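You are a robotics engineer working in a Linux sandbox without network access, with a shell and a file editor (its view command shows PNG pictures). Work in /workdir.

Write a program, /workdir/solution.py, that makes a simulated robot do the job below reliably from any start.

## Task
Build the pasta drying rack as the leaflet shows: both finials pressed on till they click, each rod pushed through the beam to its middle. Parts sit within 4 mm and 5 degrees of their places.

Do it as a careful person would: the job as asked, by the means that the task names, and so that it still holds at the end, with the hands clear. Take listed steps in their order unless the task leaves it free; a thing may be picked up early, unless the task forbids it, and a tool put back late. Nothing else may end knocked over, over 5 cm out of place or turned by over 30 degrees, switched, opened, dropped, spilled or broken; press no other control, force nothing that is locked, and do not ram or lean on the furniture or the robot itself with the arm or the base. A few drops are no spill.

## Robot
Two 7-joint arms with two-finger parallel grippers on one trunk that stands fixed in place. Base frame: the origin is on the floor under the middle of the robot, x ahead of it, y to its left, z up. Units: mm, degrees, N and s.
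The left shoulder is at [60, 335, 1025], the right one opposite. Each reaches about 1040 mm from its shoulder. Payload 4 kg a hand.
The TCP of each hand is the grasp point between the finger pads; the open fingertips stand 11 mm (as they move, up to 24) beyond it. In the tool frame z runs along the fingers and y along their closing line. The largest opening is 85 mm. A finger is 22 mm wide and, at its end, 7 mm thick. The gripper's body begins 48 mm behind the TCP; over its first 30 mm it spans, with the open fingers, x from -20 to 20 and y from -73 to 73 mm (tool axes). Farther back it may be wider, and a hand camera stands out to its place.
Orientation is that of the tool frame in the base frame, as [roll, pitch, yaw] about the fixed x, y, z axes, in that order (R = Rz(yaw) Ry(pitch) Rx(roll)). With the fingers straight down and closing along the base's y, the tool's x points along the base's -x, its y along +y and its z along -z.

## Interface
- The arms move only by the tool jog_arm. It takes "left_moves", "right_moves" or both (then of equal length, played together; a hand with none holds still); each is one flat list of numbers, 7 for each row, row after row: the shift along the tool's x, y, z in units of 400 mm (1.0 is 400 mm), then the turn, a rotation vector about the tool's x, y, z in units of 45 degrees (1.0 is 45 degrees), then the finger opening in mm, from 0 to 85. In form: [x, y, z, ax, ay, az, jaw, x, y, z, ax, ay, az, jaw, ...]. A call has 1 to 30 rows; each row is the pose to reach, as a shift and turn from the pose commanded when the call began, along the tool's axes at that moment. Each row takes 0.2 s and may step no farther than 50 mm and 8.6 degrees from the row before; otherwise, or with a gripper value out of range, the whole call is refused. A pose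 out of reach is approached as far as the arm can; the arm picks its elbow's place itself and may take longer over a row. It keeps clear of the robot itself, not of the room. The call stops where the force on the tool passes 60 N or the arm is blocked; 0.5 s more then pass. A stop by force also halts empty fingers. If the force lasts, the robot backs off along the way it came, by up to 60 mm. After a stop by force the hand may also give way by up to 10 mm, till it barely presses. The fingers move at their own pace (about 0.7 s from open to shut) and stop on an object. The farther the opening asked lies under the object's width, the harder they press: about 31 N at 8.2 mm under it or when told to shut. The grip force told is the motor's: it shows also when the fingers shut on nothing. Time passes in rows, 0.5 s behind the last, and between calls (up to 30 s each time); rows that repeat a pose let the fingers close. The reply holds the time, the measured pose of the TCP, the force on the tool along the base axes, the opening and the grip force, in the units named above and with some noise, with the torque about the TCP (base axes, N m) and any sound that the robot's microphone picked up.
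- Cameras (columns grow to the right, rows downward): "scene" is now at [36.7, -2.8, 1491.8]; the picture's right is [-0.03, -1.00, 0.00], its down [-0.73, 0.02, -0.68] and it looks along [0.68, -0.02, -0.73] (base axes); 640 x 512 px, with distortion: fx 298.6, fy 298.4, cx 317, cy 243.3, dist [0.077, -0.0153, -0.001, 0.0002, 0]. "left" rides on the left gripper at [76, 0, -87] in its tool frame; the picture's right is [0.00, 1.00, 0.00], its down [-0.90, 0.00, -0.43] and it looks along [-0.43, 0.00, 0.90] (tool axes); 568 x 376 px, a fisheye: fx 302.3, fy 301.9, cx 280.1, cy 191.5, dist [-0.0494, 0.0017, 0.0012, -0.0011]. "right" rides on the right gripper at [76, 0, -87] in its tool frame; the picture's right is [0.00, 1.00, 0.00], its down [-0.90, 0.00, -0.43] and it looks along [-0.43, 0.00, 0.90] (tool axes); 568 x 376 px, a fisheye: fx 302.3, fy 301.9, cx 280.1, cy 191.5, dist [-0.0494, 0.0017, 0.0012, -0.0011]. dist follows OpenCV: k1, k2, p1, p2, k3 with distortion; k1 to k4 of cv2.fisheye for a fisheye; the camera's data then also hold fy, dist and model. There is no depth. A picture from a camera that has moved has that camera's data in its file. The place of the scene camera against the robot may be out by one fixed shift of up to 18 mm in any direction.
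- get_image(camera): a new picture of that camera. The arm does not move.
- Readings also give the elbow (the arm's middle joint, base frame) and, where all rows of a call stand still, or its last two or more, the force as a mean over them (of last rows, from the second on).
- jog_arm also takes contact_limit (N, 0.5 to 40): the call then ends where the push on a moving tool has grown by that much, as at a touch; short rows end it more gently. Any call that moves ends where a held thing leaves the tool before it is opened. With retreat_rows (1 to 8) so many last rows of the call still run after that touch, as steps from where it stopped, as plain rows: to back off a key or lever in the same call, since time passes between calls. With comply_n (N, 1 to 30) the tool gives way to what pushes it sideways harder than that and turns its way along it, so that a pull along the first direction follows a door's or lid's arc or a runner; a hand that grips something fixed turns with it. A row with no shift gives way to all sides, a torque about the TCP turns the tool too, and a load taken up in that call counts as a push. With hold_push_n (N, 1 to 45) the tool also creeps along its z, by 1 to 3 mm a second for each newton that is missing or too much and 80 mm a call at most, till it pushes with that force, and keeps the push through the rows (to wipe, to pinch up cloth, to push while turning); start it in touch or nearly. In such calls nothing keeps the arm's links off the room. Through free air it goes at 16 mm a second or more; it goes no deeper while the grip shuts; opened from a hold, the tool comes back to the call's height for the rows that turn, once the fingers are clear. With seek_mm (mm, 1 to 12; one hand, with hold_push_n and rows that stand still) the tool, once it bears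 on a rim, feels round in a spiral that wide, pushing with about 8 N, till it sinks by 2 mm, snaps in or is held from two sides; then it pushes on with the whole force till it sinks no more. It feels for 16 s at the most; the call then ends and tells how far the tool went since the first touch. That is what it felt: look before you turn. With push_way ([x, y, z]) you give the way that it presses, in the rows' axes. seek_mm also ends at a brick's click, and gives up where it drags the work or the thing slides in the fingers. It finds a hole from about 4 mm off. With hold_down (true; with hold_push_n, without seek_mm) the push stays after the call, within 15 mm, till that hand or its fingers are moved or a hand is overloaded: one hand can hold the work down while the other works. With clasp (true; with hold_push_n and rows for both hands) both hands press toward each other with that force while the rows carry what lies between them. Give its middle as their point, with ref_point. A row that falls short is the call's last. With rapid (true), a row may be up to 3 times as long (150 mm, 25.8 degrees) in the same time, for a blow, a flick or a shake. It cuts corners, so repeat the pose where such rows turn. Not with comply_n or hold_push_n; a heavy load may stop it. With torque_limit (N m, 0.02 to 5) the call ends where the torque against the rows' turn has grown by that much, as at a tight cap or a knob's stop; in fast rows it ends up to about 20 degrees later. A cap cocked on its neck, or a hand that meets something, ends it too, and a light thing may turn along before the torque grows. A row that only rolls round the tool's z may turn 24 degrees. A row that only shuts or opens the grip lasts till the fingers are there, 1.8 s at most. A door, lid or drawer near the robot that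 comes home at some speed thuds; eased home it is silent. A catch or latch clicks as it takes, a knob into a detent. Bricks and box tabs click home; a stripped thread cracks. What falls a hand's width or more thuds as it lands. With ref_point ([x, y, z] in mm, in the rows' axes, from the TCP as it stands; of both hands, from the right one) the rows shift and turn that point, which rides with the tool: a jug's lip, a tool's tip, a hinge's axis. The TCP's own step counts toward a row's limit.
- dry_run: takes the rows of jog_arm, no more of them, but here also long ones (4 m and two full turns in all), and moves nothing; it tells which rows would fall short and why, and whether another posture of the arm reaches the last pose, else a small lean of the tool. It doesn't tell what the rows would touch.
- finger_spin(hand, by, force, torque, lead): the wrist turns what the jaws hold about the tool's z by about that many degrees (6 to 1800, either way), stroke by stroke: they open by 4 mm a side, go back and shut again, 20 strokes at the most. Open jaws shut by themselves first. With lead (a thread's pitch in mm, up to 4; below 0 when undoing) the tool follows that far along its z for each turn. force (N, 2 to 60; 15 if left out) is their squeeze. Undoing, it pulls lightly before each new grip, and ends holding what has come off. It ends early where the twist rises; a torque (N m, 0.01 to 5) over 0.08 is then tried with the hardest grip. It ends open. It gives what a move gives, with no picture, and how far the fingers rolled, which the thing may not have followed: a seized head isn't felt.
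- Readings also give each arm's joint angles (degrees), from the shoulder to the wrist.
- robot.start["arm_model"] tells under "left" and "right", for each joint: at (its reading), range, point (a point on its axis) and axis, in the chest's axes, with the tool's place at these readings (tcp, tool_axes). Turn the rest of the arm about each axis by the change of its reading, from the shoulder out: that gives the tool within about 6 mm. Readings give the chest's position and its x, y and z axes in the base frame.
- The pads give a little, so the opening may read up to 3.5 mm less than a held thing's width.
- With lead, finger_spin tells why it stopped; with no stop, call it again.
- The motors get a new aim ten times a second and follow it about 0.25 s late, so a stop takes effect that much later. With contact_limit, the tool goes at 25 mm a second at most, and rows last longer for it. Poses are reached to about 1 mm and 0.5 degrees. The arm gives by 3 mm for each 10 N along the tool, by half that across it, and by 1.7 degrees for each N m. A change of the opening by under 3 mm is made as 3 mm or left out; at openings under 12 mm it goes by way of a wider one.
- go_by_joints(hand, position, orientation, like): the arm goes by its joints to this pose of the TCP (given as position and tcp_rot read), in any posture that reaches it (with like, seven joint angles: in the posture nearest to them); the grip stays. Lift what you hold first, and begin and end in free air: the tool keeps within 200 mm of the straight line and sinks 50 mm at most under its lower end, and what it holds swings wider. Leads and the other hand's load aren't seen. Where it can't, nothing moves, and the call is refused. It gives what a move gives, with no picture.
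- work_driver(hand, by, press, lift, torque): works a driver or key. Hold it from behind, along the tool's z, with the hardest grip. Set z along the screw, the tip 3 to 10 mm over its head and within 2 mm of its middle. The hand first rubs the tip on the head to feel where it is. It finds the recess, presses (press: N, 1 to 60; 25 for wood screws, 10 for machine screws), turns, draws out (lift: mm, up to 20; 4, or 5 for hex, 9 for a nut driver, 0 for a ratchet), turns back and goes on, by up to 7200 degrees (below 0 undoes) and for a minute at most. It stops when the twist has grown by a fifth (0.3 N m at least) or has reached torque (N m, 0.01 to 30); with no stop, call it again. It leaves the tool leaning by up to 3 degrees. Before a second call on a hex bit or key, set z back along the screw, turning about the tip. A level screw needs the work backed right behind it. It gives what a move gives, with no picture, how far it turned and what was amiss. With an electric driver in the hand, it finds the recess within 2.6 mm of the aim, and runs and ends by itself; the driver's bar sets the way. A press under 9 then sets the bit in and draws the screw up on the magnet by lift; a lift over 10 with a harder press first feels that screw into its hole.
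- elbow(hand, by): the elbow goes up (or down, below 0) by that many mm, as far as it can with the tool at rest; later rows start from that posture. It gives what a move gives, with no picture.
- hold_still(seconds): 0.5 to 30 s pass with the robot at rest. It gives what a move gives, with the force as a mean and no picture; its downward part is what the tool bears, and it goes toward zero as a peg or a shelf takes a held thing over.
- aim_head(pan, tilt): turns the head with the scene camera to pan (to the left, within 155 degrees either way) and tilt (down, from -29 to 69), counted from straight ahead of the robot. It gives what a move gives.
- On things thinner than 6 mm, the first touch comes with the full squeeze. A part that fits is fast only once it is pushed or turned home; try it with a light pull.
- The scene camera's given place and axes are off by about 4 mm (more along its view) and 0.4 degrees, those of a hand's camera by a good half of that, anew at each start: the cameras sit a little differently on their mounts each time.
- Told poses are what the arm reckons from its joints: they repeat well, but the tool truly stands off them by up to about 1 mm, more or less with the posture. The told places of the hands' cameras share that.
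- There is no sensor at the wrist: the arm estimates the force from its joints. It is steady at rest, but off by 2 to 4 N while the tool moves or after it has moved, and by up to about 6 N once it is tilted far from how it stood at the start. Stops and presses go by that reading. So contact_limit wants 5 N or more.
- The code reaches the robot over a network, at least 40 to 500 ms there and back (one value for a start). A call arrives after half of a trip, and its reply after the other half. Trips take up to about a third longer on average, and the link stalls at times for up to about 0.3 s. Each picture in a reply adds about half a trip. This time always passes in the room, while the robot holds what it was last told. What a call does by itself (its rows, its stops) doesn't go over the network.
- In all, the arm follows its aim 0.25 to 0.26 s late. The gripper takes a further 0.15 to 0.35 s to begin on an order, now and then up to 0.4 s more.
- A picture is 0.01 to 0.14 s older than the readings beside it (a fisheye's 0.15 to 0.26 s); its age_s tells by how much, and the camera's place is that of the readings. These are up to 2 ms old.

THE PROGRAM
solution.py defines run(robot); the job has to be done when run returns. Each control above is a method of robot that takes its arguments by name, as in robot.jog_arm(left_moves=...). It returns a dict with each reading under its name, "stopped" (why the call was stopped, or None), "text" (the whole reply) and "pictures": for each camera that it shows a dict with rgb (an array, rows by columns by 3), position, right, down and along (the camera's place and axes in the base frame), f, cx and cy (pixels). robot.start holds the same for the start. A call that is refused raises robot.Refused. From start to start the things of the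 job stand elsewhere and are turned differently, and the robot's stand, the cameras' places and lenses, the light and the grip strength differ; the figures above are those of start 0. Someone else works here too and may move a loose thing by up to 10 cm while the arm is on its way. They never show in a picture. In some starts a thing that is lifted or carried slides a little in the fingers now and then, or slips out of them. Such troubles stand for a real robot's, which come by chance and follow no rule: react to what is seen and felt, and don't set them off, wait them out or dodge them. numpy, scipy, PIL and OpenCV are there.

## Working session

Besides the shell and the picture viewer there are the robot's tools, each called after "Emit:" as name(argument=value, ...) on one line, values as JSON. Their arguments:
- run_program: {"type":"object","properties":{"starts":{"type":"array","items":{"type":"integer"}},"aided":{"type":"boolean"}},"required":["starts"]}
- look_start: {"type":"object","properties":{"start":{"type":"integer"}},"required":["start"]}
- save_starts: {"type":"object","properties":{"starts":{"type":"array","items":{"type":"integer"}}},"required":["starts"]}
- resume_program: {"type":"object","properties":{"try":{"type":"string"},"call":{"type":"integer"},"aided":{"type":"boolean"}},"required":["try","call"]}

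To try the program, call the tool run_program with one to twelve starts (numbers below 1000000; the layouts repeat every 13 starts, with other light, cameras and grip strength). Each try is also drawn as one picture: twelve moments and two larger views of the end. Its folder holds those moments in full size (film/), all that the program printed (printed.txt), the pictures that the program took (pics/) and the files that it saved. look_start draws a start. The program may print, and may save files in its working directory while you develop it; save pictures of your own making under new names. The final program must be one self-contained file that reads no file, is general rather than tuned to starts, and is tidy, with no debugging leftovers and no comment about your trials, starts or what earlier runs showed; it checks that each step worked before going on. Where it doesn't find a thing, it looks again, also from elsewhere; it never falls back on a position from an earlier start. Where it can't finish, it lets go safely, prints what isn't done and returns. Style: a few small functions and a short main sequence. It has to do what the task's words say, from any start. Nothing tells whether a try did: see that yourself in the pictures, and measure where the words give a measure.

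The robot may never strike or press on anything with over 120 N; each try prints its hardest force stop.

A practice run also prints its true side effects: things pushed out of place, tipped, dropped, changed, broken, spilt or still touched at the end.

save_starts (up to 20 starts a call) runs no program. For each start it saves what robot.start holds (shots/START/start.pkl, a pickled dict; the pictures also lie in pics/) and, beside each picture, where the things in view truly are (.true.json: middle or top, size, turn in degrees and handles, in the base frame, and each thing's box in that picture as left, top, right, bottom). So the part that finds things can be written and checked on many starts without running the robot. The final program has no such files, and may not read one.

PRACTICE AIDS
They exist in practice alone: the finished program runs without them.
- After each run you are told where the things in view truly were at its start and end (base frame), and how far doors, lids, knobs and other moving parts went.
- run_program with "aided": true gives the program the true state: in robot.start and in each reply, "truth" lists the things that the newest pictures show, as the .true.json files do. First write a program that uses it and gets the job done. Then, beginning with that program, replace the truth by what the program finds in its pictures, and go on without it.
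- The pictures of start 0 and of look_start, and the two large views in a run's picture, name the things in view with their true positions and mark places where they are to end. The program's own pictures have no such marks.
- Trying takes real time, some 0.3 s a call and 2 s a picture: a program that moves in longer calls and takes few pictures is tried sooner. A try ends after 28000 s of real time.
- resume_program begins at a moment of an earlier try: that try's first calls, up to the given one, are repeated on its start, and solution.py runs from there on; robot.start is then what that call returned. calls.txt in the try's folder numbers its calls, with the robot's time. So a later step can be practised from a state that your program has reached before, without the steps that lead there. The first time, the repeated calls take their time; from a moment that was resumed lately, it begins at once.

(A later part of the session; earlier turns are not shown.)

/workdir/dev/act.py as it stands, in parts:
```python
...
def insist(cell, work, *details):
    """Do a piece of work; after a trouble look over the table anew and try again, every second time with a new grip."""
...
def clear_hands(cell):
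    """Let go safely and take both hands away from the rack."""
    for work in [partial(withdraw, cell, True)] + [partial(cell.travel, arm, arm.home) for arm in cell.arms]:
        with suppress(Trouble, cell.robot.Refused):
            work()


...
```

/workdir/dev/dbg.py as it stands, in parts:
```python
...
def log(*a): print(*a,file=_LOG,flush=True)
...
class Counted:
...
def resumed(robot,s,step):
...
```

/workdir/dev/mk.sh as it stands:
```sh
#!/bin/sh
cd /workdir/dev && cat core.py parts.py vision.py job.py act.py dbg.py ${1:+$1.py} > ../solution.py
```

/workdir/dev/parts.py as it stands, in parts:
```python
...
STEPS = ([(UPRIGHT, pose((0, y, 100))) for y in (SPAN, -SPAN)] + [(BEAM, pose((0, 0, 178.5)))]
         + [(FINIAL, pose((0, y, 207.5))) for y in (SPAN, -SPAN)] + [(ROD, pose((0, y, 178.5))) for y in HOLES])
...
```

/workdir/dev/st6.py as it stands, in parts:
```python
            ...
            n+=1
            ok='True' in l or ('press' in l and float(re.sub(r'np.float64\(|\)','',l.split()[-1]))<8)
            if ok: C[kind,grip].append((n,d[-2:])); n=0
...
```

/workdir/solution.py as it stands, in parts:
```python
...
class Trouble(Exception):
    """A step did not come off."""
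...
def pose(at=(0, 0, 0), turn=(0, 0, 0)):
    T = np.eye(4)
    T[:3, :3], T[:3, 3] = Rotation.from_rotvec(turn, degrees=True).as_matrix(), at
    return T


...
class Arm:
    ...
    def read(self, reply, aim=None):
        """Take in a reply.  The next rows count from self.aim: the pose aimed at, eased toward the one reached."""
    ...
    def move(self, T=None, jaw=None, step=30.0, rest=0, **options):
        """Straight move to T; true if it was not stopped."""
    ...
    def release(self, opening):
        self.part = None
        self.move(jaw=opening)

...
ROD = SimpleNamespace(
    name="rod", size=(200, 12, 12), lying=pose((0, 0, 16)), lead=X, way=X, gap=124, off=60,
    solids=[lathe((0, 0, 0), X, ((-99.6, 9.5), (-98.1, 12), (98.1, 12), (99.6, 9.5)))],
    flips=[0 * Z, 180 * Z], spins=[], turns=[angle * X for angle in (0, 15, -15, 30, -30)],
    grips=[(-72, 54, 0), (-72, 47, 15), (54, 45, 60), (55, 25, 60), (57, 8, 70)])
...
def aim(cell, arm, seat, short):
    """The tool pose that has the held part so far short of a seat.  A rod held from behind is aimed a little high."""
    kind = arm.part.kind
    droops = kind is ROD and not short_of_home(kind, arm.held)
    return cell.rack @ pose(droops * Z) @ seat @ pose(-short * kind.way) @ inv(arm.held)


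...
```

```bash
cd /workdir; cat > dev/res98.py <<'EOF'

def run(robot):
    robot=Counted(robot); cell=resumed(robot,98,12)
    try:
        insist(cell,build_in,*STEPS[12]); insist(cell,finish)
    except Trouble as e: print('Stopped',e)
    clear_hands(cell); log('END',robot.n)
EOF
sh dev/mk.sh res98
```

```text
(no output)
```

Emit:
resume_program(try="041_start98", call=675)

```text
start 98: the program ran to its end; ended at 1625 s after 177 calls; force stops 0; side effects: none; picture: runs/044_start98/film.png
truly, at the start (base frame, mm): pasta rack base middle [831.0, -152.0, 753.0], turned -82.0 degrees; rack upright middle [584.0, 1.0, 754.0], turned -89.0 degrees; rack upright middle [591.0, -260.0, 754.0], turned -85.0 degrees; rack beam middle [661.0, -188.0, 755.0], turned -93.0 degrees; drying rod middle [664.0, 299.0, 756.0], turned -70.0 degrees; drying rod middle [679.0, 259.0, 756.0], turned -70.0 degrees; drying rod middle [693.0, 220.0, 756.0], turned -70.0 degrees; drying rod middle [707.0, 180.0, 756.0], turned -70.0 degrees; drying rod middle [689.0, -441.0, 756.0], turned -112.0 degrees; drying rod middle [674.0, -480.0, 756.0], turned -112.0 degrees; drying rod middle [658.0, -519.0, 756.0], turned -112.0 degrees; drying rod middle [643.0, -558.0, 756.0], turned -112.0 degrees; rack finial middle [529.0, 14.0, 754.0], turned -53.0 degrees; rack finial middle [525.0, -195.0, 754.0], turned -7.0 degrees; rod rest middle [686.0, 239.0, 746.0], turned -70.0 degrees; rod rest middle [666.0, -500.0, 746.0], turned -112.0 degrees
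truly, at the end (base frame, mm): pasta rack base middle [833.0, -152.0, 753.0], turned -82.0 degrees; rack upright middle [812.0, -4.0, 853.0], turned -172.0 degrees; rack upright middle [854.0, -301.0, 853.0], turned 8.0 degrees; rack beam middle [833.0, -152.0, 932.0], turned -82.0 degrees; drying rod middle [817.0, -38.0, 932.0], turned -82.0 degrees; drying rod middle [822.0, -71.0, 932.0], turned -82.0 degrees; drying rod middle [827.0, -103.0, 932.0], turned -82.0 degrees; drying rod middle [831.0, -136.0, 932.0], turned -82.0 degrees; drying rod middle [836.0, -169.0, 932.0], turned -82.0 degrees; drying rod middle [841.0, -201.0, 932.0], turned -82.0 degrees; drying rod middle [845.0, -234.0, 932.0], turned -82.0 degrees; drying rod middle [849.0, -266.0, 932.0], turned -82.0 degrees; rack finial middle [812.0, -4.0, 961.0], turned -24.0 degrees; rack finial middle [854.0, -301.0, 961.0], turned -65.0 degrees; red tape gun middle [694.0, 564.0, 769.0], turned 10.0 degrees; rod rest middle [686.0, 239.0, 746.0], turned -70.0 degrees
```

```bash
cd /workdir; ls runs | tail -3; cat runs/044_start98/printed.txt; grep -n "STEP\|TROUBLE\|  < \|  > \|END" runs/044_start98/log.txt | grep -v "refine\|sight_seated" | sed 's/, /,/g; s/np.float64//g' | cut -c1-150 | head -70
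```

```text
042_start115
042_start116
044_start98
119:STEP 12 rod 48
120:  > plan_taking
121:  < plan_taking ('right',(-72,47,0),[781.8,-275.8,770.7,1.1,-14.9,8.5],[12.0,0.0,0.0],'')
144:  > line_up
151:  > start_rod
152:  > push_rod
156:  < push_rod (104,(104.4))
158:  < start_rod True
159:  > slide_rod
172:STEP 13 finish 78
173:  > overlook
175:  < overlook ('right',[-147.0,-0.0,306.0,-174.0,0.0,-47.0])
211:  > press_home
218:  > press
227:  < press 5.364232941298951
230:  > press_home
237:  > press
246:  < press 5.977238032650575
249:  > nudge_rod
259:  > nudge_rod
269:  > nudge_rod
279:  > nudge_rod
289:  > nudge_rod
299:  > nudge_rod
309:  > overlook
311:  < overlook ('right',[-147.0,-0.0,305.0,174.0,-0.0,47.0])
347:  > nudge_rod
357:  > overlook
359:  < overlook ('right',[-147.0,0.0,306.0,-174.0,-1.0,-47.0])
395:  > withdraw
400:END 177
```

```bash
cd /workdir; cat > dev/inj3.py <<'EOF'

_feel_in=feel_in; _N=[0]
def feel_in(cell,arm,eye,seat):
    found=_feel_in(cell,arm,eye,seat)
    if arm.part.kind is ROD:
        _N[0]+=1
        if _N[0] in(2,6):
            short=106.5 if _N[0]==2 else 108
            log('INJECT tip',short); arm.move(aim(cell,arm,found,short),step=4); arm.release(27)
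            arm.exits=[arm.pose@pose(-110*Z)]
            raise Trouble('injected')
    return found
EOF
sh dev/mk.sh inj3; python -c "import ast;ast.parse(open('/workdir/solution.py').read())"
```

```text
(no output)
```

Emit:
run_program(starts=[117,118,119,120])

```text
start 117: the program ran to its end; ended at 1416 s after 753 calls; force stops 0; side effects: none; picture: runs/045_start117/film.png
truly, at the start (base frame, mm): pasta rack base middle [794.0, -82.0, 753.0], turned -87.0 degrees; rack upright middle [584.0, 108.0, 754.0], turned -97.0 degrees; rack upright middle [584.0, -137.0, 754.0], turned -92.0 degrees; rack beam middle [523.0, -15.0, 755.0], turned 90.0 degrees; drying rod middle [739.0, 395.0, 756.0], turned -112.0 degrees; drying rod middle [723.0, 357.0, 756.0], turned -112.0 degrees; drying rod middle [707.0, 318.0, 756.0], turned -112.0 degrees; drying rod middle [691.0, 279.0, 756.0], turned -112.0 degrees; drying rod middle [670.0, -365.0, 756.0], turned -51.0 degrees; drying rod middle [696.0, -397.0, 756.0], turned -51.0 degrees; drying rod middle [723.0, -430.0, 756.0], turned -51.0 degrees; drying rod middle [749.0, -463.0, 756.0], turned -51.0 degrees; rack finial middle [662.0, 90.0, 754.0], turned -144.0 degrees; rack finial middle [649.0, -89.0, 754.0], turned -161.0 degrees; rod rest middle [710.0, -414.0, 746.0], turned -51.0 degrees
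truly, at the end (base frame, mm): pasta rack base middle [794.0, -82.0, 753.0], turned -87.0 degrees; rack upright middle [786.0, 67.0, 853.0], turned -177.0 degrees; rack upright middle [801.0, -232.0, 853.0], turned 3.0 degrees; rack beam middle [794.0, -83.0, 932.0], turned 93.0 degrees; drying rod middle [789.0, 33.0, 932.0], turned -87.0 degrees; drying rod middle [791.0, 0.0, 932.0], turned -87.0 degrees; drying rod middle [792.0, -33.0, 932.0], turned -87.0 degrees; drying rod middle [794.0, -66.0, 932.0], turned -87.0 degrees; drying rod middle [796.0, -99.0, 932.0], turned 92.0 degrees; drying rod middle [798.0, -132.0, 932.0], turned -88.0 degrees; drying rod middle [798.0, -165.0, 932.0], turned -87.0 degrees; drying rod middle [800.0, -198.0, 932.0], turned -87.0 degrees; rack finial middle [786.0, 67.0, 961.0], turned -154.0 degrees; rack finial middle [801.0, -232.0, 961.0], turned -162.0 degrees; rod rest middle [709.0, -414.0, 746.0], turned -51.0 degrees
Trouble: injected
Trouble: injected
The rack is built.

start 118: the program ran to its end; ended at 1223 s after 655 calls; force stops 0; side effects: none; picture: runs/045_start118/film.png
truly, at the start (base frame, mm): pasta rack base middle [806.0, -46.0, 753.0], turned 75.0 degrees; rack upright middle [596.0, 33.0, 754.0], turned -100.0 degrees; rack upright middle [609.0, -210.0, 754.0], turned -82.0 degrees; rack beam middle [670.0, -118.0, 755.0], turned -91.0 degrees; drying rod middle [654.0, 348.0, 756.0], turned -64.0 degrees; drying rod middle [673.0, 310.0, 756.0], turned -64.0 degrees; drying rod middle [691.0, 272.0, 756.0], turned -64.0 degrees; drying rod middle [710.0, 235.0, 756.0], turned -64.0 degrees; drying rod middle [762.0, -378.0, 756.0], turned -106.0 degrees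; drying rod middle [750.0, -418.0, 756.0], turned -106.0 degrees; drying rod middle [738.0, -459.0, 756.0], turned -106.0 degrees; drying rod middle [727.0, -499.0, 756.0], turned -106.0 degrees; rack finial middle [524.0, 151.0, 754.0], turned -162.0 degrees; rack finial middle [608.0, -353.0, 754.0], turned -152.0 degrees; rod rest middle [682.0, 291.0, 746.0], turned -64.0 degrees; rod rest middle [744.0, -439.0, 746.0], turned -106.0 degrees
truly, at the end (base frame, mm): pasta rack base middle [806.0, -46.0, 753.0], turned 75.0 degrees; rack upright middle [844.0, 99.0, 853.0], turned 165.0 degrees; rack upright middle [768.0, -191.0, 853.0], turned 75.0 degrees; rack beam middle [806.0, -46.0, 932.0], turned 75.0 degrees; drying rod middle [835.0, 66.0, 932.0], turned -105.0 degrees; drying rod middle [827.0, 34.0, 932.0], turned -105.0 degrees; drying rod middle [819.0, 2.0, 932.0], turned -105.0 degrees; drying rod middle [809.0, -29.0, 932.0], turned -105.0 degrees; drying rod middle [801.0, -61.0, 932.0], turned -105.0 degrees; drying rod middle [793.0, -93.0, 932.0], turned -105.0 degrees; drying rod middle [787.0, -126.0, 932.0], turned -105.0 degrees; drying rod middle [779.0, -158.0, 932.0], turned -105.0 degrees; rack finial middle [844.0, 99.0, 961.0], turned 170.0 degrees; rack finial middle [768.0, -191.0, 961.0], turned -159.0 degrees; rod rest middle [682.0, 291.0, 746.0], turned -64.0 degrees; red tape gun middle [694.0, 614.0, 769.0], turned 10.0 degrees
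Trouble: injected
Trouble: the right hand has lost its part
Trouble: injected
The rack is built.

start 119: the program ran to its end; ended at 1269 s after 683 calls; force stops 0; side effects: none; picture: runs/045_start119/film.png
truly, at the start (base frame, mm): pasta rack base middle [786.0, 11.0, 753.0], turned -95.0 degrees; rack upright middle [580.0, 111.0, 754.0], turned -90.0 degrees; rack upright middle [571.0, -125.0, 754.0], turned -88.0 degrees; rack beam middle [656.0, 4.0, 755.0], turned -97.0 degrees; drying rod middle [654.0, 387.0, 756.0], turned -65.0 degrees; drying rod middle [671.0, 349.0, 756.0], turned -65.0 degrees; drying rod middle [689.0, 311.0, 756.0], turned -65.0 degrees; drying rod middle [706.0, 273.0, 756.0], turned -65.0 degrees; drying rod middle [747.0, -325.0, 756.0], turned -82.0 degrees; drying rod middle [753.0, -367.0, 756.0], turned -82.0 degrees; drying rod middle [759.0, -409.0, 756.0], turned -82.0 degrees; drying rod middle [764.0, -450.0, 756.0], turned -82.0 degrees; rack finial middle [532.0, 36.0, 754.0], turned 162.0 degrees; rack finial middle [519.0, -56.0, 754.0], turned 128.0 degrees
truly, at the end (base frame, mm): pasta rack base middle [786.0, 11.0, 753.0], turned -95.0 degrees; rack upright middle [800.0, 160.0, 853.0], turned 175.0 degrees; rack upright middle [772.0, -138.0, 853.0], turned -6.0 degrees; rack beam middle [786.0, 11.0, 932.0], turned -95.0 degrees; drying rod middle [795.0, 93.0, 932.0], turned -95.0 degrees; drying rod middle [789.0, 60.0, 932.0], turned -95.0 degrees; drying rod middle [798.0, 126.0, 932.0], turned -95.0 degrees; drying rod middle [790.0, 27.0, 932.0], turned -95.0 degrees; drying rod middle [784.0, -5.0, 932.0], turned -97.0 degrees; drying rod middle [782.0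, -38.0, 932.0], turned -96.0 degrees; drying rod middle [778.0, -71.0, 932.0], turned -97.0 degrees; drying rod middle [777.0, -104.0, 932.0], turned -95.0 degrees; rack finial middle [800.0, 160.0, 961.0], turned 148.0 degrees; rack finial middle [772.0, -138.0, 961.0], turned 96.0 degrees; rod rest middle [756.0, -388.0, 746.0], turned -82.0 degrees; rod rest middle [680.0, 330.0, 746.0], turned -65.0 degrees
Trouble: injected
Trouble: injected
Trouble: the rod is not where it should be
The rack is built.

start 120: the program ran to its end; ended at 1328 s after 671 calls; force stops 0; side effects: none; picture: runs/045_start120/film.png
truly, at the start (base frame, mm): pasta rack base middle [787.0, -65.0, 753.0], turned -87.0 degrees; rack upright middle [570.0, 132.0, 754.0], turned -86.0 degrees; rack upright middle [578.0, -133.0, 754.0], turned -93.0 degrees; rack beam middle [638.0, -83.0, 755.0], turned -87.0 degrees; drying rod middle [732.0, 402.0, 756.0], turned -87.0 degrees; drying rod middle [734.0, 360.0, 756.0], turned -87.0 degrees; drying rod middle [736.0, 318.0, 756.0], turned -87.0 degrees; drying rod middle [738.0, 276.0, 756.0], turned -87.0 degrees; drying rod middle [716.0, -327.0, 756.0], turned -106.0 degrees; drying rod middle [704.0, -368.0, 756.0], turned -106.0 degrees; drying rod middle [692.0, -408.0, 756.0], turned -106.0 degrees; drying rod middle [680.0, -448.0, 756.0], turned -106.0 degrees; rack finial middle [684.0, 139.0, 754.0], turned -162.0 degrees; rack finial middle [521.0, -202.0, 754.0], turned -2.0 degrees; rod rest middle [735.0, 339.0, 746.0], turned -87.0 degrees; rod rest middle [698.0, -388.0, 746.0], turned -106.0 degrees
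truly, at the end (base frame, mm): pasta rack base middle [787.0, -65.0, 753.0], turned -87.0 degrees; rack upright middle [780.0, 85.0, 853.0], turned -177.0 degrees; rack upright middle [794.0, -215.0, 853.0], turned 3.0 degrees; rack beam middle [787.0, -65.0, 932.0], turned -87.0 degrees; drying rod middle [782.0, 51.0, 932.0], turned -87.0 degrees; drying rod middle [783.0, 18.0, 932.0], turned -87.0 degrees; drying rod middle [785.0, -49.0, 932.0], turned -87.0 degrees; drying rod middle [785.0, -15.0, 932.0], turned -88.0 degrees; drying rod middle [793.0, -180.0, 932.0], turned -88.0 degrees; drying rod middle [789.0, -81.0, 932.0], turned -88.0 degrees; drying rod middle [791.0, -114.0, 932.0], turned -87.0 degrees; drying rod middle [791.0, -147.0, 932.0], turned -88.0 degrees; rack finial middle [780.0, 85.0, 961.0], turned -163.0 degrees; rack finial middle [794.0, -215.0, 961.0], turned -49.0 degrees; rod rest middle [698.0, -388.0, 746.0], turned -106.0 degrees
Trouble: injected
Trouble: injected
Trouble: no rod lies within reach
Trouble: no rod lies within reach
Trouble: no rod lies within reach
The rack is built.
```

```bash
cd /workdir; grep -l "leant\|hardest press\|blocked" runs/045_*/log.txt; for s in 117 118 119 120; do echo "== $s"; awk '/INJECT/{on=1} /^STEP/{if(on&&$2!=cur)on=0; cur=$2} on' runs/045_start$s/log.txt | grep "INJECT\|TROUBLE\|< recover\|< plan_taking\|> shift_rod\|> put_down\|> nudge\|< sight_seated\|heard" | sed 's/, /,/g; s/np.float64//g; s/  */ /g; s/.*{.heard/ heard/' | awk '!/sight_seated/ || !/^$/' | grep -v sight_seated | cut -c1-120; done
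```

```text
== 117
INJECT tip 106.5
 heard': 'thud'}
TROUBLE Trouble injected ['insert','feel_in']
 < recover None
 < plan_taking ('right',(-72,54,0),[759.8,-2.8,772.9,-0.0,0.0,2.6],[0.0,0.0,0.0],'')
INJECT tip 108
 heard': 'thud'}
TROUBLE Trouble injected ['insert','feel_in']
 < recover None
 < plan_taking ('left',(-72,54,0),[740.9,-119.9,782.9,-0.0,0.0,-1.4],[0.0,0.0,0.0],'')
 < plan_taking ('right',(-72,54,0),[740.9,-115.8,772.7,-0.0,0.0,-0.9],[0.0,0.0,0.0],'')
== 118
INJECT tip 106.5
 heard': 'thud'}
TROUBLE Trouble injected ['insert','feel_in']
 < recover None
 < plan_taking ('right',(-72,54,0),[794.0,40.8,772.0,0.0,0.0,-14.6],[0.0,0.0,0.0],'')
INJECT tip 108
TROUBLE Trouble injected ['insert','feel_in']
 < recover [-98.2,-14.6,175.2,0.0,-1.9,-1.0]
 > shift_rod
== 119
INJECT tip 106.5
 heard': 'thud'}
TROUBLE Trouble injected ['insert','feel_in']
 < recover None
 < plan_taking ('left',(-72,54,0),[774.1,95.4,773.0,-0.0,0.0,-5.4],[0.0,0.0,0.0],'')
INJECT tip 108
 heard': 'thud'}
TROUBLE Trouble injected ['insert','feel_in']
 < recover [-42.9,-15.7,177.1,0.0,-1.9,-0.9]
 < recover None
 < plan_taking ('right',(-72,54,0),[735.9,-0.9,772.0,0.0,-0.0,-5.5],[0.0,0.0,0.0],'')
== 120
INJECT tip 106.5
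 heard': 'thud'}
TROUBLE Trouble injected ['insert','feel_in']
 < recover None
 < plan_taking ('right',(-72,54,0),[753.2,17.4,772.0,-0.0,0.0,2.1],[0.0,0.0,0.0],'')
INJECT tip 108
 heard': 'thud'}
TROUBLE Trouble injected ['insert','feel_in']
 < recover None
 < plan_taking ('left',(-72,54,0),[702.9,-368.9,756.1,-0.0,-0.0,-16.6],[0.0,0.0,0.0],'')
```

```bash
cd /workdir/dev && mkdir -p old/v11 && cp core.py parts.py vision.py job.py act.py old/v11/ && cat core.py parts.py vision.py job.py act.py > ../solution.py && cd .. && python -c "import solution; print('ok')" && rm -rf __pycache__; grep -n "open(\|pickle\|inject\|log(\|truth\|/workdir" solution.py; wc -l solution.py; md5sum solution.py; tail -32 solution.py
```

```text
ok
464:        red, green, blue = np.log(self.colours(self.pixels(grid)) + 8).transpose(2, 0, 1)
1485 solution.py
e06340361e564cfeeadd047cce1378f7  solution.py
            if any(arm.brushed for arm in cell.arms):
                cell.arrange(cell.table, min(cell.berth + 15, 55))
            if cell.setbacks:
                withdraw(cell, cell.setbacks % 2 == 0)
                cell.survey()
            return work(cell, *details)
        except (Trouble, cell.robot.Refused) as trouble:
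            print("Trouble:", last := trouble)
    raise Trouble(last)


def clear_hands(cell):
    """Let go safely and take both hands away from the rack."""
    for work in [partial(withdraw, cell, True)] + [partial(cell.travel, arm, arm.home) for arm in cell.arms]:
        with suppress(Trouble, cell.robot.Refused):
            work()


def run(robot):
    cell = None
    todo = [("finding the parts", Cell.survey)]
    todo += [(kind.name, build_in, kind, seat) for kind, seat in STEPS] + [("centring the rods", finish)]
    try:
        cell = Cell(robot)
        while todo:
            insist(cell, *todo[0][1:])
            todo.pop(0)
    except (Trouble, robot.Refused) as trouble:
        print("Stopped:", trouble)
    if cell:
        clear_hands(cell)
    print("Not done: " + ", ".join(step[0] for step in todo) if todo else "The rack is built.")
```

Emit:
run_program(starts=[121,122,123,124,125,126,127,128,129,130,131,132])

```text
start 121: the program ran to its end; ended at 737 s after 450 calls; force stops 0; side effects: none; picture: runs/046_start121/film.png
truly, at the start (base frame, mm): pasta rack base middle [795.0, -35.0, 753.0], turned -107.0 degrees; rack upright middle [574.0, 82.0, 754.0], turned -83.0 degrees; rack upright middle [563.0, -213.0, 754.0], turned -87.0 degrees; rack beam middle [652.0, -14.0, 755.0], turned -88.0 degrees; drying rod middle [766.0, 381.0, 756.0], turned -91.0 degrees; drying rod middle [765.0, 339.0, 756.0], turned -91.0 degrees; drying rod middle [765.0, 297.0, 756.0], turned -91.0 degrees; drying rod middle [764.0, 255.0, 756.0], turned -91.0 degrees; drying rod middle [752.0, -291.0, 756.0], turned -80.0 degrees; drying rod middle [759.0, -332.0, 756.0], turned -80.0 degrees; drying rod middle [767.0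, -373.0, 756.0], turned -80.0 degrees; drying rod middle [775.0, -415.0, 756.0], turned -80.0 degrees; rack finial middle [511.0, 54.0, 754.0], turned 124.0 degrees; rack finial middle [496.0, -280.0, 754.0], turned 65.0 degrees; rod rest middle [765.0, 318.0, 746.0], turned -91.0 degrees
truly, at the end (base frame, mm): pasta rack base middle [794.0, -35.0, 753.0], turned -106.0 degrees; rack upright middle [836.0, 109.0, 853.0], turned 164.0 degrees; rack upright middle [752.0, -179.0, 853.0], turned 73.0 degrees; rack beam middle [794.0, -35.0, 932.0], turned -107.0 degrees; drying rod middle [826.0, 76.0, 932.0], turned -106.0 degrees; drying rod middle [817.0, 44.0, 932.0], turned -107.0 degrees; drying rod middle [806.0, 13.0, 932.0], turned -107.0 degrees; drying rod middle [798.0, -19.0, 932.0], turned -107.0 degrees; drying rod middle [788.0, -50.0, 932.0], turned -107.0 degrees; drying rod middle [779.0, -81.0, 932.0], turned -107.0 degrees; drying rod middle [771.0, -114.0, 932.0], turned -107.0 degrees; drying rod middle [762.0, -145.0, 932.0], turned -106.0 degrees; rack finial middle [836.0, 109.0, 961.0], turned 122.0 degrees; rack finial middle [752.0, -179.0, 961.0], turned 130.0 degrees; rod rest middle [765.0, 318.0, 746.0], turned -91.0 degrees; red tape gun middle [694.0, 614.0, 769.0], turned 10.0 degrees
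The rack is built.

start 122: the program ran to its end; ended at 1023 s after 525 calls; force stops 0; side effects: none; picture: runs/046_start122/film.png
truly, at the start (base frame, mm): pasta rack base middle [830.0, -114.0, 753.0], turned -93.0 degrees; rack upright middle [559.0, 96.0, 754.0], turned -103.0 degrees; rack upright middle [529.0, -180.0, 754.0], turned -88.0 degrees; rack beam middle [660.0, -100.0, 755.0], turned -94.0 degrees; drying rod middle [734.0, 376.0, 756.0], turned -79.0 degrees; drying rod middle [742.0, 335.0, 756.0], turned -79.0 degrees; drying rod middle [750.0, 293.0, 756.0], turned -79.0 degrees; drying rod middle [758.0, 252.0, 756.0], turned -79.0 degrees; drying rod middle [746.0, -367.0, 756.0], turned -73.0 degrees; drying rod middle [758.0, -407.0, 756.0], turned -73.0 degrees; drying rod middle [770.0, -447.0, 756.0], turned -73.0 degrees; drying rod middle [782.0, -487.0, 756.0], turned -73.0 degrees; rack finial middle [724.0, 73.0, 754.0], turned -165.0 degrees; rack finial middle [718.0, -259.0, 754.0], turned 8.0 degrees; rod rest middle [746.0, 314.0, 746.0], turned -79.0 degrees
truly, at the end (base frame, mm): pasta rack base middle [830.0, -115.0, 753.0], turned -93.0 degrees; rack upright middle [839.0, 35.0, 853.0], turned 177.0 degrees; rack upright middle [822.0, -264.0, 853.0], turned -4.0 degrees; rack beam middle [831.0, -115.0, 932.0], turned -93.0 degrees; drying rod middle [834.0, -32.0, 932.0], turned -94.0 degrees; drying rod middle [839.0, 0.0, 932.0], turned -94.0 degrees; drying rod middle [835.0, -65.0, 932.0], turned -93.0 degrees; drying rod middle [830.0, -98.0, 932.0], turned -94.0 degrees; drying rod middle [828.0, -131.0, 932.0], turned -94.0 degrees; drying rod middle [827.0, -164.0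, 932.0], turned -94.0 degrees; drying rod middle [826.0, -197.0, 932.0], turned -93.0 degrees; drying rod middle [825.0, -230.0, 932.0], turned -94.0 degrees; rack finial middle [839.0, 35.0, 961.0], turned -169.0 degrees; rack finial middle [822.0, -264.0, 961.0], turned 0.0 degrees; rod rest middle [764.0, -427.0, 746.0], turned -73.0 degrees; rod rest middle [746.0, 314.0, 746.0], turned -80.0 degrees
Trouble: the right hand has lost its part
The rack is built.

start 123: the program ran to its end; ended at 1284 s after 695 calls; force stops 0; side effects: none; picture: runs/046_start123/film.png
truly, at the start (base frame, mm): pasta rack base middle [772.0, -65.0, 753.0], turned -102.0 degrees; rack upright middle [566.0, 126.0, 754.0], turned -93.0 degrees; rack upright middle [568.0, -169.0, 754.0], turned -94.0 degrees; rack beam middle [630.0, 7.0, 755.0], turned -88.0 degrees; drying rod middle [665.0, 406.0, 756.0], turned -96.0 degrees; drying rod middle [661.0, 364.0, 756.0], turned -96.0 degrees; drying rod middle [656.0, 322.0, 756.0], turned -96.0 degrees; drying rod middle [652.0, 280.0, 756.0], turned -96.0 degrees; drying rod middle [727.0, -367.0, 756.0], turned -55.0 degrees; drying rod middle [751.0, -401.0, 756.0], turned -55.0 degrees; drying rod middle [775.0, -435.0, 756.0], turned -55.0 degrees; drying rod middle [799.0, -470.0, 756.0], turned -55.0 degrees; rack finial middle [509.0, 147.0, 754.0], turned 64.0 degrees; rack finial middle [619.0, -211.0, 754.0], turned -93.0 degrees; rod rest middle [658.0, 343.0, 746.0], turned -96.0 degrees
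truly, at the end (base frame, mm): pasta rack base middle [772.0, -65.0, 753.0], turned -102.0 degrees; rack upright middle [803.0, 82.0, 853.0], turned 168.0 degrees; rack upright middle [740.0, -212.0, 853.0], turned -12.0 degrees; rack beam middle [772.0, -65.0, 932.0], turned -102.0 degrees; drying rod middle [797.0, 47.0, 932.0], turned -101.0 degrees; drying rod middle [788.0, 15.0, 932.0], turned -103.0 degrees; drying rod middle [775.0, -49.0, 932.0], turned 77.0 degrees; drying rod middle [782.0, -17.0, 932.0], turned -103.0 degrees; drying rod middle [768.0, -82.0, 932.0], turned -103.0 degrees; drying rod middle [760.0, -114.0, 932.0], turned -103.0 degrees; drying rod middle [753.0, -146.0, 932.0], turned -102.0 degrees; drying rod middle [747.0, -178.0, 932.0], turned -102.0 degrees; rack finial middle [803.0, 82.0, 961.0], turned 85.0 degrees; rack finial middle [740.0, -212.0, 961.0], turned -116.0 degrees; rod rest middle [763.0, -418.0, 746.0], turned -55.0 degrees; rod rest middle [658.0, 343.0, 746.0], turned -96.0 degrees
Trouble: the right hand has lost its part
Trouble: the finial is not where it was
Trouble: the left hand has lost its part
The rack is built.

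start 124: the program ran to its end; ended at 1112 s after 521 calls; force stops 0; side effects: none; picture: runs/046_start124/film.png
truly, at the start (base frame, mm): pasta rack base middle [831.0, -151.0, 753.0], turned -82.0 degrees; rack upright middle [584.0, 1.0, 754.0], turned -89.0 degrees; rack upright middle [591.0, -260.0, 754.0], turned -85.0 degrees; rack beam middle [661.0, -188.0, 755.0], turned -93.0 degrees; drying rod middle [664.0, 299.0, 756.0], turned -70.0 degrees; drying rod middle [679.0, 259.0, 756.0], turned -70.0 degrees; drying rod middle [693.0, 220.0, 756.0], turned -70.0 degrees; drying rod middle [707.0, 180.0, 756.0], turned -70.0 degrees; drying rod middle [689.0, -441.0, 756.0], turned -112.0 degrees; drying rod middle [674.0, -480.0, 756.0], turned -112.0 degrees; drying rod middle [658.0, -519.0, 756.0], turned -112.0 degrees; drying rod middle [643.0, -558.0, 756.0], turned -112.0 degrees; rack finial middle [529.0, 15.0, 754.0], turned -53.0 degrees; rack finial middle [526.0, -195.0, 754.0], turned -7.0 degrees; rod rest middle [686.0, 240.0, 746.0], turned -70.0 degrees; rod rest middle [666.0, -499.0, 746.0], turned -112.0 degrees
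truly, at the end (base frame, mm): pasta rack base middle [829.0, -152.0, 753.0], turned -83.0 degrees; rack upright middle [811.0, -3.0, 853.0], turned -173.0 degrees; rack upright middle [848.0, -301.0, 853.0], turned 7.0 degrees; rack beam middle [829.0, -152.0, 932.0], turned -83.0 degrees; drying rod middle [819.0, -70.0, 932.0], turned -84.0 degrees; drying rod middle [815.0, -37.0, 932.0], turned -84.0 degrees; drying rod middle [823.0, -103.0, 932.0], turned -84.0 degrees; drying rod middle [826.0, -136.0, 932.0], turned -84.0 degrees; drying rod middle [830.0, -168.0, 932.0], turned -84.0 degrees; drying rod middle [834.0, -201.0, 932.0], turned -84.0 degrees; drying rod middle [838.0, -234.0, 932.0], turned -84.0 degrees; drying rod middle [842.0, -266.0, 932.0], turned -83.0 degrees; rack finial middle [811.0, -3.0, 961.0], turned -55.0 degrees; rack finial middle [848.0, -301.0, 961.0], turned -67.0 degrees; rod rest middle [666.0, -500.0, 746.0], turned -111.0 degrees; rod rest middle [686.0, 240.0, 746.0], turned -70.0 degrees
Trouble: the left hand has lost its part
The rack is built.

start 125: the program ran to its end; ended at 975 s after 568 calls; force stops 0; side effects: none; picture: runs/046_start125/film.png
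truly, at the start (base frame, mm): pasta rack base middle [829.0, 10.0, 753.0], turned -79.0 degrees; rack upright middle [603.0, 144.0, 754.0], turned -79.0 degrees; rack upright middle [634.0, -144.0, 754.0], turned -83.0 degrees; rack beam middle [691.0, -24.0, 755.0], turned -90.0 degrees; drying rod middle [748.0, 427.0, 756.0], turned -78.0 degrees; drying rod middle [757.0, 386.0, 756.0], turned -78.0 degrees; drying rod middle [765.0, 345.0, 756.0], turned -78.0 degrees; drying rod middle [774.0, 304.0, 756.0], turned -78.0 degrees; drying rod middle [700.0, -342.0, 756.0], turned -80.0 degrees; drying rod middle [707.0, -383.0, 756.0], turned -80.0 degrees; drying rod middle [714.0, -425.0, 756.0], turned -80.0 degrees; drying rod middle [721.0, -466.0, 756.0], turned -80.0 degrees; rack finial middle [673.0, 213.0, 754.0], turned -54.0 degrees; rack finial middle [765.0, -256.0, 754.0], turned 22.0 degrees; rod rest middle [761.0, 365.0, 746.0], turned -78.0 degrees
truly, at the end (base frame, mm): pasta rack base middle [829.0, 10.0, 753.0], turned -79.0 degrees; rack upright middle [801.0, 157.0, 853.0], turned -169.0 degrees; rack upright middle [857.0, -137.0, 853.0], turned 11.0 degrees; rack beam middle [829.0, 10.0, 932.0], turned -79.0 degrees; drying rod middle [806.0, 123.0, 932.0], turned -78.0 degrees; drying rod middle [815.0, 91.0, 932.0], turned -78.0 degrees; drying rod middle [821.0, 58.0, 932.0], turned -78.0 degrees; drying rod middle [826.0, 26.0, 932.0], turned -79.0 degrees; drying rod middle [831.0, -7.0, 932.0], turned -79.0 degrees; drying rod middle [841.0, -39.0, 932.0], turned -78.0 degrees; drying rod middle [847.0, -71.0, 932.0], turned -77.0 degrees; drying rod middle [852.0, -104.0, 932.0], turned -79.0 degrees; rack finial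 middle [801.0, 157.0, 961.0], turned -69.0 degrees; rack finial middle [857.0, -137.0, 961.0], turned 27.0 degrees; rod rest middle [710.0, -404.0, 746.0], turned -80.0 degrees
The rack is built.

start 126: the program ran to its end; ended at 1306 s after 646 calls; force stops 0; side effects: none; picture: runs/046_start126/film.png
truly, at the start (base frame, mm): pasta rack base middle [792.0, 12.0, 753.0], turned -71.0 degrees; rack upright middle [573.0, 146.0, 754.0], turned -83.0 degrees; rack upright middle [548.0, -100.0, 754.0], turned -93.0 degrees; rack beam middle [651.0, -19.0, 755.0], turned -90.0 degrees; drying rod middle [681.0, 403.0, 756.0], turned -61.0 degrees; drying rod middle [701.0, 366.0, 756.0], turned -61.0 degrees; drying rod middle [722.0, 330.0, 756.0], turned -61.0 degrees; drying rod middle [743.0, 293.0, 756.0], turned -61.0 degrees; drying rod middle [767.0, -331.0, 756.0], turned -89.0 degrees; drying rod middle [767.0, -373.0, 756.0], turned -89.0 degrees; drying rod middle [768.0, -415.0, 756.0], turned -89.0 degrees; drying rod middle [768.0, -457.0, 756.0], turned -89.0 degrees; rack finial middle [513.0, 210.0, 754.0], turned -93.0 degrees; rack finial middle [854.0, -227.0, 754.0], turned 7.0 degrees; rod rest middle [712.0, 348.0, 746.0], turned -61.0 degrees; rod rest middle [768.0, -394.0, 746.0], turned -89.0 degrees
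truly, at the end (base frame, mm): pasta rack base middle [792.0, 12.0, 753.0], turned -71.0 degrees; rack upright middle [742.0, 154.0, 853.0], turned -161.0 degrees; rack upright middle [842.0, -129.0, 853.0], turned 19.0 degrees; rack beam middle [792.0, 13.0, 932.0], turned -71.0 degrees; drying rod middle [754.0, 122.0, 932.0], turned -69.0 degrees; drying rod middle [764.0, 91.0, 932.0], turned -70.0 degrees; drying rod middle [776.0, 60.0, 932.0], turned -71.0 degrees; drying rod middle [787.0, 29.0, 932.0], turned -71.0 degrees; drying rod middle [798.0, -3.0, 932.0], turned -72.0 degrees; drying rod middle [819.0, -65.0, 932.0], turned -70.0 degrees; drying rod middle [807.0, -34.0, 932.0], turned -71.0 degrees; drying rod middle [829.0, -96.0, 932.0], turned -71.0 degrees; rack finial middle [742.0, 154.0, 961.0], turned -101.0 degrees; rack finial middle [842.0, -129.0, 961.0], turned -6.0 degrees; rod rest middle [768.0, -394.0, 746.0], turned -90.0 degrees; rod rest middle [712.0, 348.0, 746.0], turned -61.0 degrees
Trouble: the left hand has lost its part
Trouble: the right hand has lost its part
The rack is built.

start 127: the program ran to its end; ended at 1165 s after 580 calls; force stops 0; side effects: none; picture: runs/046_start127/film.png
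truly, at the start (base frame, mm): pasta rack base middle [779.0, -65.0, 753.0], turned 75.0 degrees; rack upright middle [558.0, -14.0, 754.0], turned -88.0 degrees; rack upright middle [580.0, -252.0, 754.0], turned -90.0 degrees; rack beam middle [628.0, -139.0, 755.0], turned -90.0 degrees; drying rod middle [653.0, 294.0, 756.0], turned -90.0 degrees; drying rod middle [653.0, 252.0, 756.0], turned -90.0 degrees; drying rod middle [652.0, 210.0, 756.0], turned -90.0 degrees; drying rod middle [652.0, 168.0, 756.0], turned -90.0 degrees; drying rod middle [651.0, -419.0, 756.0], turned -72.0 degrees; drying rod middle [664.0, -459.0, 756.0], turned -72.0 degrees; drying rod middle [677.0, -499.0, 756.0], turned -72.0 degrees; drying rod middle [689.0, -539.0, 756.0], turned -72.0 degrees; rack finial middle [644.0, 107.0, 754.0], turned 53.0 degrees; rack finial middle [532.0, -186.0, 754.0], turned -87.0 degrees; rod rest middle [653.0, 231.0, 746.0], turned -90.0 degrees; rod rest middle [670.0, -479.0, 746.0], turned -72.0 degrees
truly, at the end (base frame, mm): pasta rack base middle [779.0, -65.0, 753.0], turned 75.0 degrees; rack upright middle [817.0, 80.0, 853.0], turned 165.0 degrees; rack upright middle [741.0, -210.0, 853.0], turned -15.0 degrees; rack beam middle [780.0, -65.0, 932.0], turned -105.0 degrees; drying rod middle [786.0, -49.0, 932.0], turned -105.0 degrees; drying rod middle [802.0, 15.0, 932.0], turned -105.0 degrees; drying rod middle [792.0, -16.0, 932.0], turned -105.0 degrees; drying rod middle [808.0, 47.0, 932.0], turned -105.0 degrees; drying rod middle [774.0, -80.0, 932.0], turned -105.0 degrees; drying rod middle [768.0, -112.0, 932.0], turned -105.0 degrees; drying rod middle [758.0, -144.0, 932.0], turned -105.0 degrees;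 drying rod middle [749.0, -176.0, 932.0], turned -105.0 degrees; rack finial middle [817.0, 80.0, 961.0], turned 32.0 degrees; rack finial middle [741.0, -210.0, 961.0], turned -111.0 degrees; rod rest middle [653.0, 231.0, 746.0], turned -91.0 degrees; rod rest middle [670.0, -478.0, 746.0], turned -72.0 degrees
Trouble: the right hand has lost its part
The rack is built.

start 128: the program ran to its end; ended at 775 s after 475 calls; force stops 0; side effects: none; picture: runs/046_start128/film.png
truly, at the start (base frame, mm): pasta rack base middle [790.0, 42.0, 753.0], turned 101.0 degrees; rack upright middle [609.0, 127.0, 754.0], turned -81.0 degrees; rack upright middle [549.0, -160.0, 754.0], turned -81.0 degrees; rack beam middle [670.0, 13.0, 755.0], turned -90.0 degrees; drying rod middle [717.0, 420.0, 756.0], turned -98.0 degrees; drying rod middle [711.0, 378.0, 756.0], turned -98.0 degrees; drying rod middle [705.0, 336.0, 756.0], turned -98.0 degrees; drying rod middle [699.0, 295.0, 756.0], turned -98.0 degrees; drying rod middle [660.0, -319.0, 756.0], turned -99.0 degrees; drying rod middle [653.0, -360.0, 756.0], turned -99.0 degrees; drying rod middle [646.0, -402.0, 756.0], turned -99.0 degrees; drying rod middle [639.0, -443.0, 756.0], turned -99.0 degrees; rack finial middle [580.0, -14.0, 754.0], turned -92.0 degrees; rack finial middle [816.0, -191.0, 754.0], turned -102.0 degrees; rod rest middle [708.0, 357.0, 746.0], turned -98.0 degrees; rod rest middle [650.0, -381.0, 746.0], turned -99.0 degrees
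truly, at the end (base frame, mm): pasta rack base middle [790.0, 42.0, 753.0], turned 101.0 degrees; rack upright middle [760.0, 189.0, 853.0], turned 101.0 degrees; rack upright middle [820.0, -105.0, 853.0], turned 11.0 degrees; rack beam middle [790.0, 42.0, 932.0], turned -78.0 degrees; drying rod middle [767.0, 156.0, 932.0], turned -79.0 degrees; drying rod middle [774.0, 123.0, 932.0], turned -78.0 degrees; drying rod middle [780.0, 90.0, 932.0], turned -79.0 degrees; drying rod middle [788.0, 59.0, 932.0], turned -79.0 degrees; drying rod middle [793.0, 26.0, 932.0], turned -79.0 degrees; drying rod middle [799.0, -7.0, 932.0], turned -79.0 degrees; drying rod middle [807.0, -39.0, 932.0], turned -79.0 degrees; drying rod middle [813.0, -71.0, 932.0], turned -79.0 degrees; rack finial middle [760.0, 189.0, 961.0], turned -95.0 degrees; rack finial middle [820.0, -105.0, 961.0], turned -137.0 degrees; rod rest middle [650.0, -381.0, 746.0], turned -99.0 degrees; rod rest middle [708.0, 357.0, 746.0], turned -98.0 degrees
The rack is built.

start 129: the program ran to its end; ended at 1427 s after 828 calls; force stops 0; side effects: none; picture: runs/046_start129/film.png
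truly, at the start (base frame, mm): pasta rack base middle [453.0, 620.0, 753.0], turned -38.0 degrees; rack upright middle [260.0, 557.0, 754.0], turned -50.0 degrees; rack upright middle [430.0, 384.0, 754.0], turned -46.0 degrees; rack beam middle [440.0, 462.0, 755.0], turned -44.0 degrees; drying rod middle [122.0, 844.0, 756.0], turned -53.0 degrees; drying rod middle [148.0, 811.0, 756.0], turned -53.0 degrees; drying rod middle [173.0, 777.0, 756.0], turned -53.0 degrees; drying rod middle [199.0, 744.0, 756.0], turned -53.0 degrees; drying rod middle [693.0, 403.0, 756.0], turned -12.0 degrees; drying rod middle [734.0, 394.0, 756.0], turned -12.0 degrees; drying rod middle [775.0, 385.0, 756.0], turned -12.0 degrees; drying rod middle [816.0, 376.0, 756.0], turned -12.0 degrees; rack finial middle [281.0, 451.0, 754.0], turned 37.0 degrees; rack finial middle [491.0, 236.0, 754.0], turned -143.0 degrees; pasta rack leaflet middle [698.0, 758.0, 873.0], turned -49.0 degrees; rod rest middle [754.0, 390.0, 746.0], turned -12.0 degrees
truly, at the end (base frame, mm): pasta rack base middle [453.0, 621.0, 753.0], turned -38.0 degrees; rack upright middle [334.0, 712.0, 853.0], turned 142.0 degrees; rack upright middle [572.0, 529.0, 853.0], turned 52.0 degrees; rack beam middle [453.0, 621.0, 932.0], turned -38.0 degrees; drying rod middle [361.0, 691.0, 932.0], turned -37.0 degrees; drying rod middle [387.0, 671.0, 932.0], turned -38.0 degrees; drying rod middle [412.0, 649.0, 932.0], turned -38.0 degrees; drying rod middle [439.0, 630.0, 932.0], turned -38.0 degrees; drying rod middle [465.0, 610.0, 932.0], turned 142.0 degrees; drying rod middle [491.0, 590.0, 932.0], turned -39.0 degrees; drying rod middle [519.0, 571.0, 932.0], turned -39.0 degrees; drying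 rod middle [546.0, 552.0, 932.0], turned -38.0 degrees; rack finial middle [572.0, 529.0, 961.0], turned 65.0 degrees; rack finial middle [334.0, 712.0, 961.0], turned 36.0 degrees; rod rest middle [754.0, 390.0, 746.0], turned -12.0 degrees
Trouble: the left hand has lost its part
Trouble: the left hand has lost its part
Trouble: the left hand has lost its part
Trouble: the left hand was held up: None
Trouble: the left hand has lost its part
Trouble: the left arm finds no way
The rack is built.

start 130: the program ran to its end; ended at 1153 s after 636 calls; force stops 0; side effects: none; picture: runs/046_start130/film.png
truly, at the start (base frame, mm): pasta rack base middle [794.0, -82.0, 753.0], turned -87.0 degrees; rack upright middle [584.0, 108.0, 754.0], turned -97.0 degrees; rack upright middle [584.0, -137.0, 754.0], turned -92.0 degrees; rack beam middle [523.0, -15.0, 755.0], turned 90.0 degrees; drying rod middle [739.0, 395.0, 756.0], turned -112.0 degrees; drying rod middle [723.0, 357.0, 756.0], turned -112.0 degrees; drying rod middle [707.0, 318.0, 756.0], turned -112.0 degrees; drying rod middle [691.0, 279.0, 756.0], turned -112.0 degrees; drying rod middle [670.0, -365.0, 756.0], turned -51.0 degrees; drying rod middle [696.0, -397.0, 756.0], turned -51.0 degrees; drying rod middle [723.0, -430.0, 756.0], turned -51.0 degrees; drying rod middle [749.0, -463.0, 756.0], turned -51.0 degrees; rack finial middle [662.0, 90.0, 754.0], turned -144.0 degrees; rack finial middle [649.0, -89.0, 754.0], turned -161.0 degrees; rod rest middle [715.0, 337.0, 746.0], turned -112.0 degrees; rod rest middle [710.0, -414.0, 746.0], turned -51.0 degrees
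truly, at the end (base frame, mm): pasta rack base middle [793.0, -82.0, 753.0], turned -87.0 degrees; rack upright middle [786.0, 68.0, 853.0], turned -177.0 degrees; rack upright middle [801.0, -232.0, 853.0], turned 3.0 degrees; rack beam middle [794.0, -82.0, 932.0], turned 93.0 degrees; drying rod middle [786.0, 33.0, 932.0], turned -88.0 degrees; drying rod middle [790.0, 1.0, 932.0], turned -87.0 degrees; drying rod middle [790.0, -33.0, 932.0], turned -88.0 degrees; drying rod middle [793.0, -65.0, 932.0], turned -89.0 degrees; drying rod middle [795.0, -98.0, 932.0], turned -87.0 degrees; drying rod middle [796.0, -131.0, 932.0], turned -87.0 degrees; drying rod middle [797.0, -164.0, 932.0], turned 92.0 degrees; drying rod middle [798.0, -197.0, 932.0], turned -87.0 degrees; rack finial middle [786.0, 68.0, 961.0], turned -91.0 degrees; rack finial middle [801.0, -232.0, 961.0], turned -162.0 degrees; rod rest middle [709.0, -413.0, 746.0], turned -52.0 degrees; rod rest middle [715.0, 337.0, 746.0], turned -112.0 degrees
Trouble: the left hand has lost its part
Trouble: the finial is not where it was
Trouble: the right hand has lost its part
The rack is built.

start 131: the program ran to its end; ended at 1036 s after 572 calls; force stops 0; side effects: none; picture: runs/046_start131/film.png
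truly, at the start (base frame, mm): pasta rack base middle [806.0, -45.0, 753.0], turned 75.0 degrees; rack upright middle [596.0, 33.0, 754.0], turned -100.0 degrees; rack upright middle [609.0, -210.0, 754.0], turned -82.0 degrees; rack beam middle [670.0, -117.0, 755.0], turned -91.0 degrees; drying rod middle [654.0, 348.0, 756.0], turned -64.0 degrees; drying rod middle [673.0, 310.0, 756.0], turned -64.0 degrees; drying rod middle [691.0, 273.0, 756.0], turned -64.0 degrees; drying rod middle [710.0, 235.0, 756.0], turned -64.0 degrees; drying rod middle [762.0, -378.0, 756.0], turned -106.0 degrees; drying rod middle [750.0, -418.0, 756.0], turned -106.0 degrees; drying rod middle [738.0, -458.0, 756.0], turned -106.0 degrees; drying rod middle [727.0, -499.0, 756.0], turned -106.0 degrees; rack finial middle [524.0, 151.0, 754.0], turned -162.0 degrees; rack finial middle [608.0, -352.0, 754.0], turned -152.0 degrees; rod rest middle [682.0, 291.0, 746.0], turned -64.0 degrees; rod rest middle [744.0, -438.0, 746.0], turned -106.0 degrees
truly, at the end (base frame, mm): pasta rack base middle [806.0, -45.0, 753.0], turned 75.0 degrees; rack upright middle [845.0, 100.0, 853.0], turned 165.0 degrees; rack upright middle [768.0, -190.0, 853.0], turned 75.0 degrees; rack beam middle [806.0, -45.0, 932.0], turned -105.0 degrees; drying rod middle [836.0, 67.0, 932.0], turned -105.0 degrees; drying rod middle [827.0, 35.0, 932.0], turned -105.0 degrees; drying rod middle [818.0, 3.0, 932.0], turned -105.0 degrees; drying rod middle [812.0, -29.0, 932.0], turned -105.0 degrees; drying rod middle [803.0, -61.0, 932.0], turned -105.0 degrees; drying rod middle [795.0, -94.0, 932.0], turned -105.0 degrees; drying rod middle [785.0, -124.0, 932.0], turned -105.0 degrees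; drying rod middle [776.0, -156.0, 932.0], turned -105.0 degrees; rack finial middle [845.0, 100.0, 961.0], turned 176.0 degrees; rack finial middle [768.0, -190.0, 961.0], turned -77.0 degrees; rod rest middle [682.0, 291.0, 746.0], turned -64.0 degrees; red tape gun middle [694.0, 614.0, 769.0], turned 10.0 degrees
The rack is built.

start 132: the program ran to its end; ended at 975 s after 558 calls; force stops 0; side effects: none; picture: runs/046_start132/film.png
truly, at the start (base frame, mm): pasta rack base middle [786.0, 11.0, 753.0], turned -95.0 degrees; rack upright middle [580.0, 111.0, 754.0], turned -90.0 degrees; rack upright middle [571.0, -125.0, 754.0], turned -88.0 degrees; rack beam middle [656.0, 4.0, 755.0], turned -97.0 degrees; drying rod middle [654.0, 387.0, 756.0], turned -65.0 degrees; drying rod middle [671.0, 349.0, 756.0], turned -65.0 degrees; drying rod middle [689.0, 311.0, 756.0], turned -65.0 degrees; drying rod middle [706.0, 273.0, 756.0], turned -65.0 degrees; drying rod middle [747.0, -326.0, 756.0], turned -82.0 degrees; drying rod middle [753.0, -367.0, 756.0], turned -82.0 degrees; drying rod middle [758.0, -409.0, 756.0], turned -82.0 degrees; drying rod middle [764.0, -450.0, 756.0], turned -82.0 degrees; rack finial middle [532.0, 36.0, 754.0], turned 162.0 degrees; rack finial middle [519.0, -56.0, 754.0], turned 128.0 degrees; rod rest middle [680.0, 330.0, 746.0], turned -65.0 degrees
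truly, at the end (base frame, mm): pasta rack base middle [786.0, 11.0, 753.0], turned -95.0 degrees; rack upright middle [800.0, 160.0, 853.0], turned 175.0 degrees; rack upright middle [772.0, -139.0, 853.0], turned -6.0 degrees; rack beam middle [786.0, 11.0, 932.0], turned -95.0 degrees; drying rod middle [797.0, 125.0, 932.0], turned -95.0 degrees; drying rod middle [794.0, 93.0, 932.0], turned -96.0 degrees; drying rod middle [791.0, 60.0, 932.0], turned -95.0 degrees; drying rod middle [788.0, 27.0, 932.0], turned -96.0 degrees; drying rod middle [784.0, -6.0, 932.0], turned -96.0 degrees; drying rod middle [781.0, -39.0, 932.0], turned -95.0 degrees; drying rod middle [780.0, -71.0, 932.0], turned -96.0 degrees; drying rod middle [775.0, -104.0, 932.0], turned -95.0 degrees; rack finial middle [800.0, 160.0, 961.0], turned 159.0 degrees; rack finial middle [772.0, -139.0, 961.0], turned 96.0 degrees; rod rest middle [756.0, -388.0, 746.0], turned -82.0 degrees
Trouble: the right hand has lost its part
The rack is built.
```

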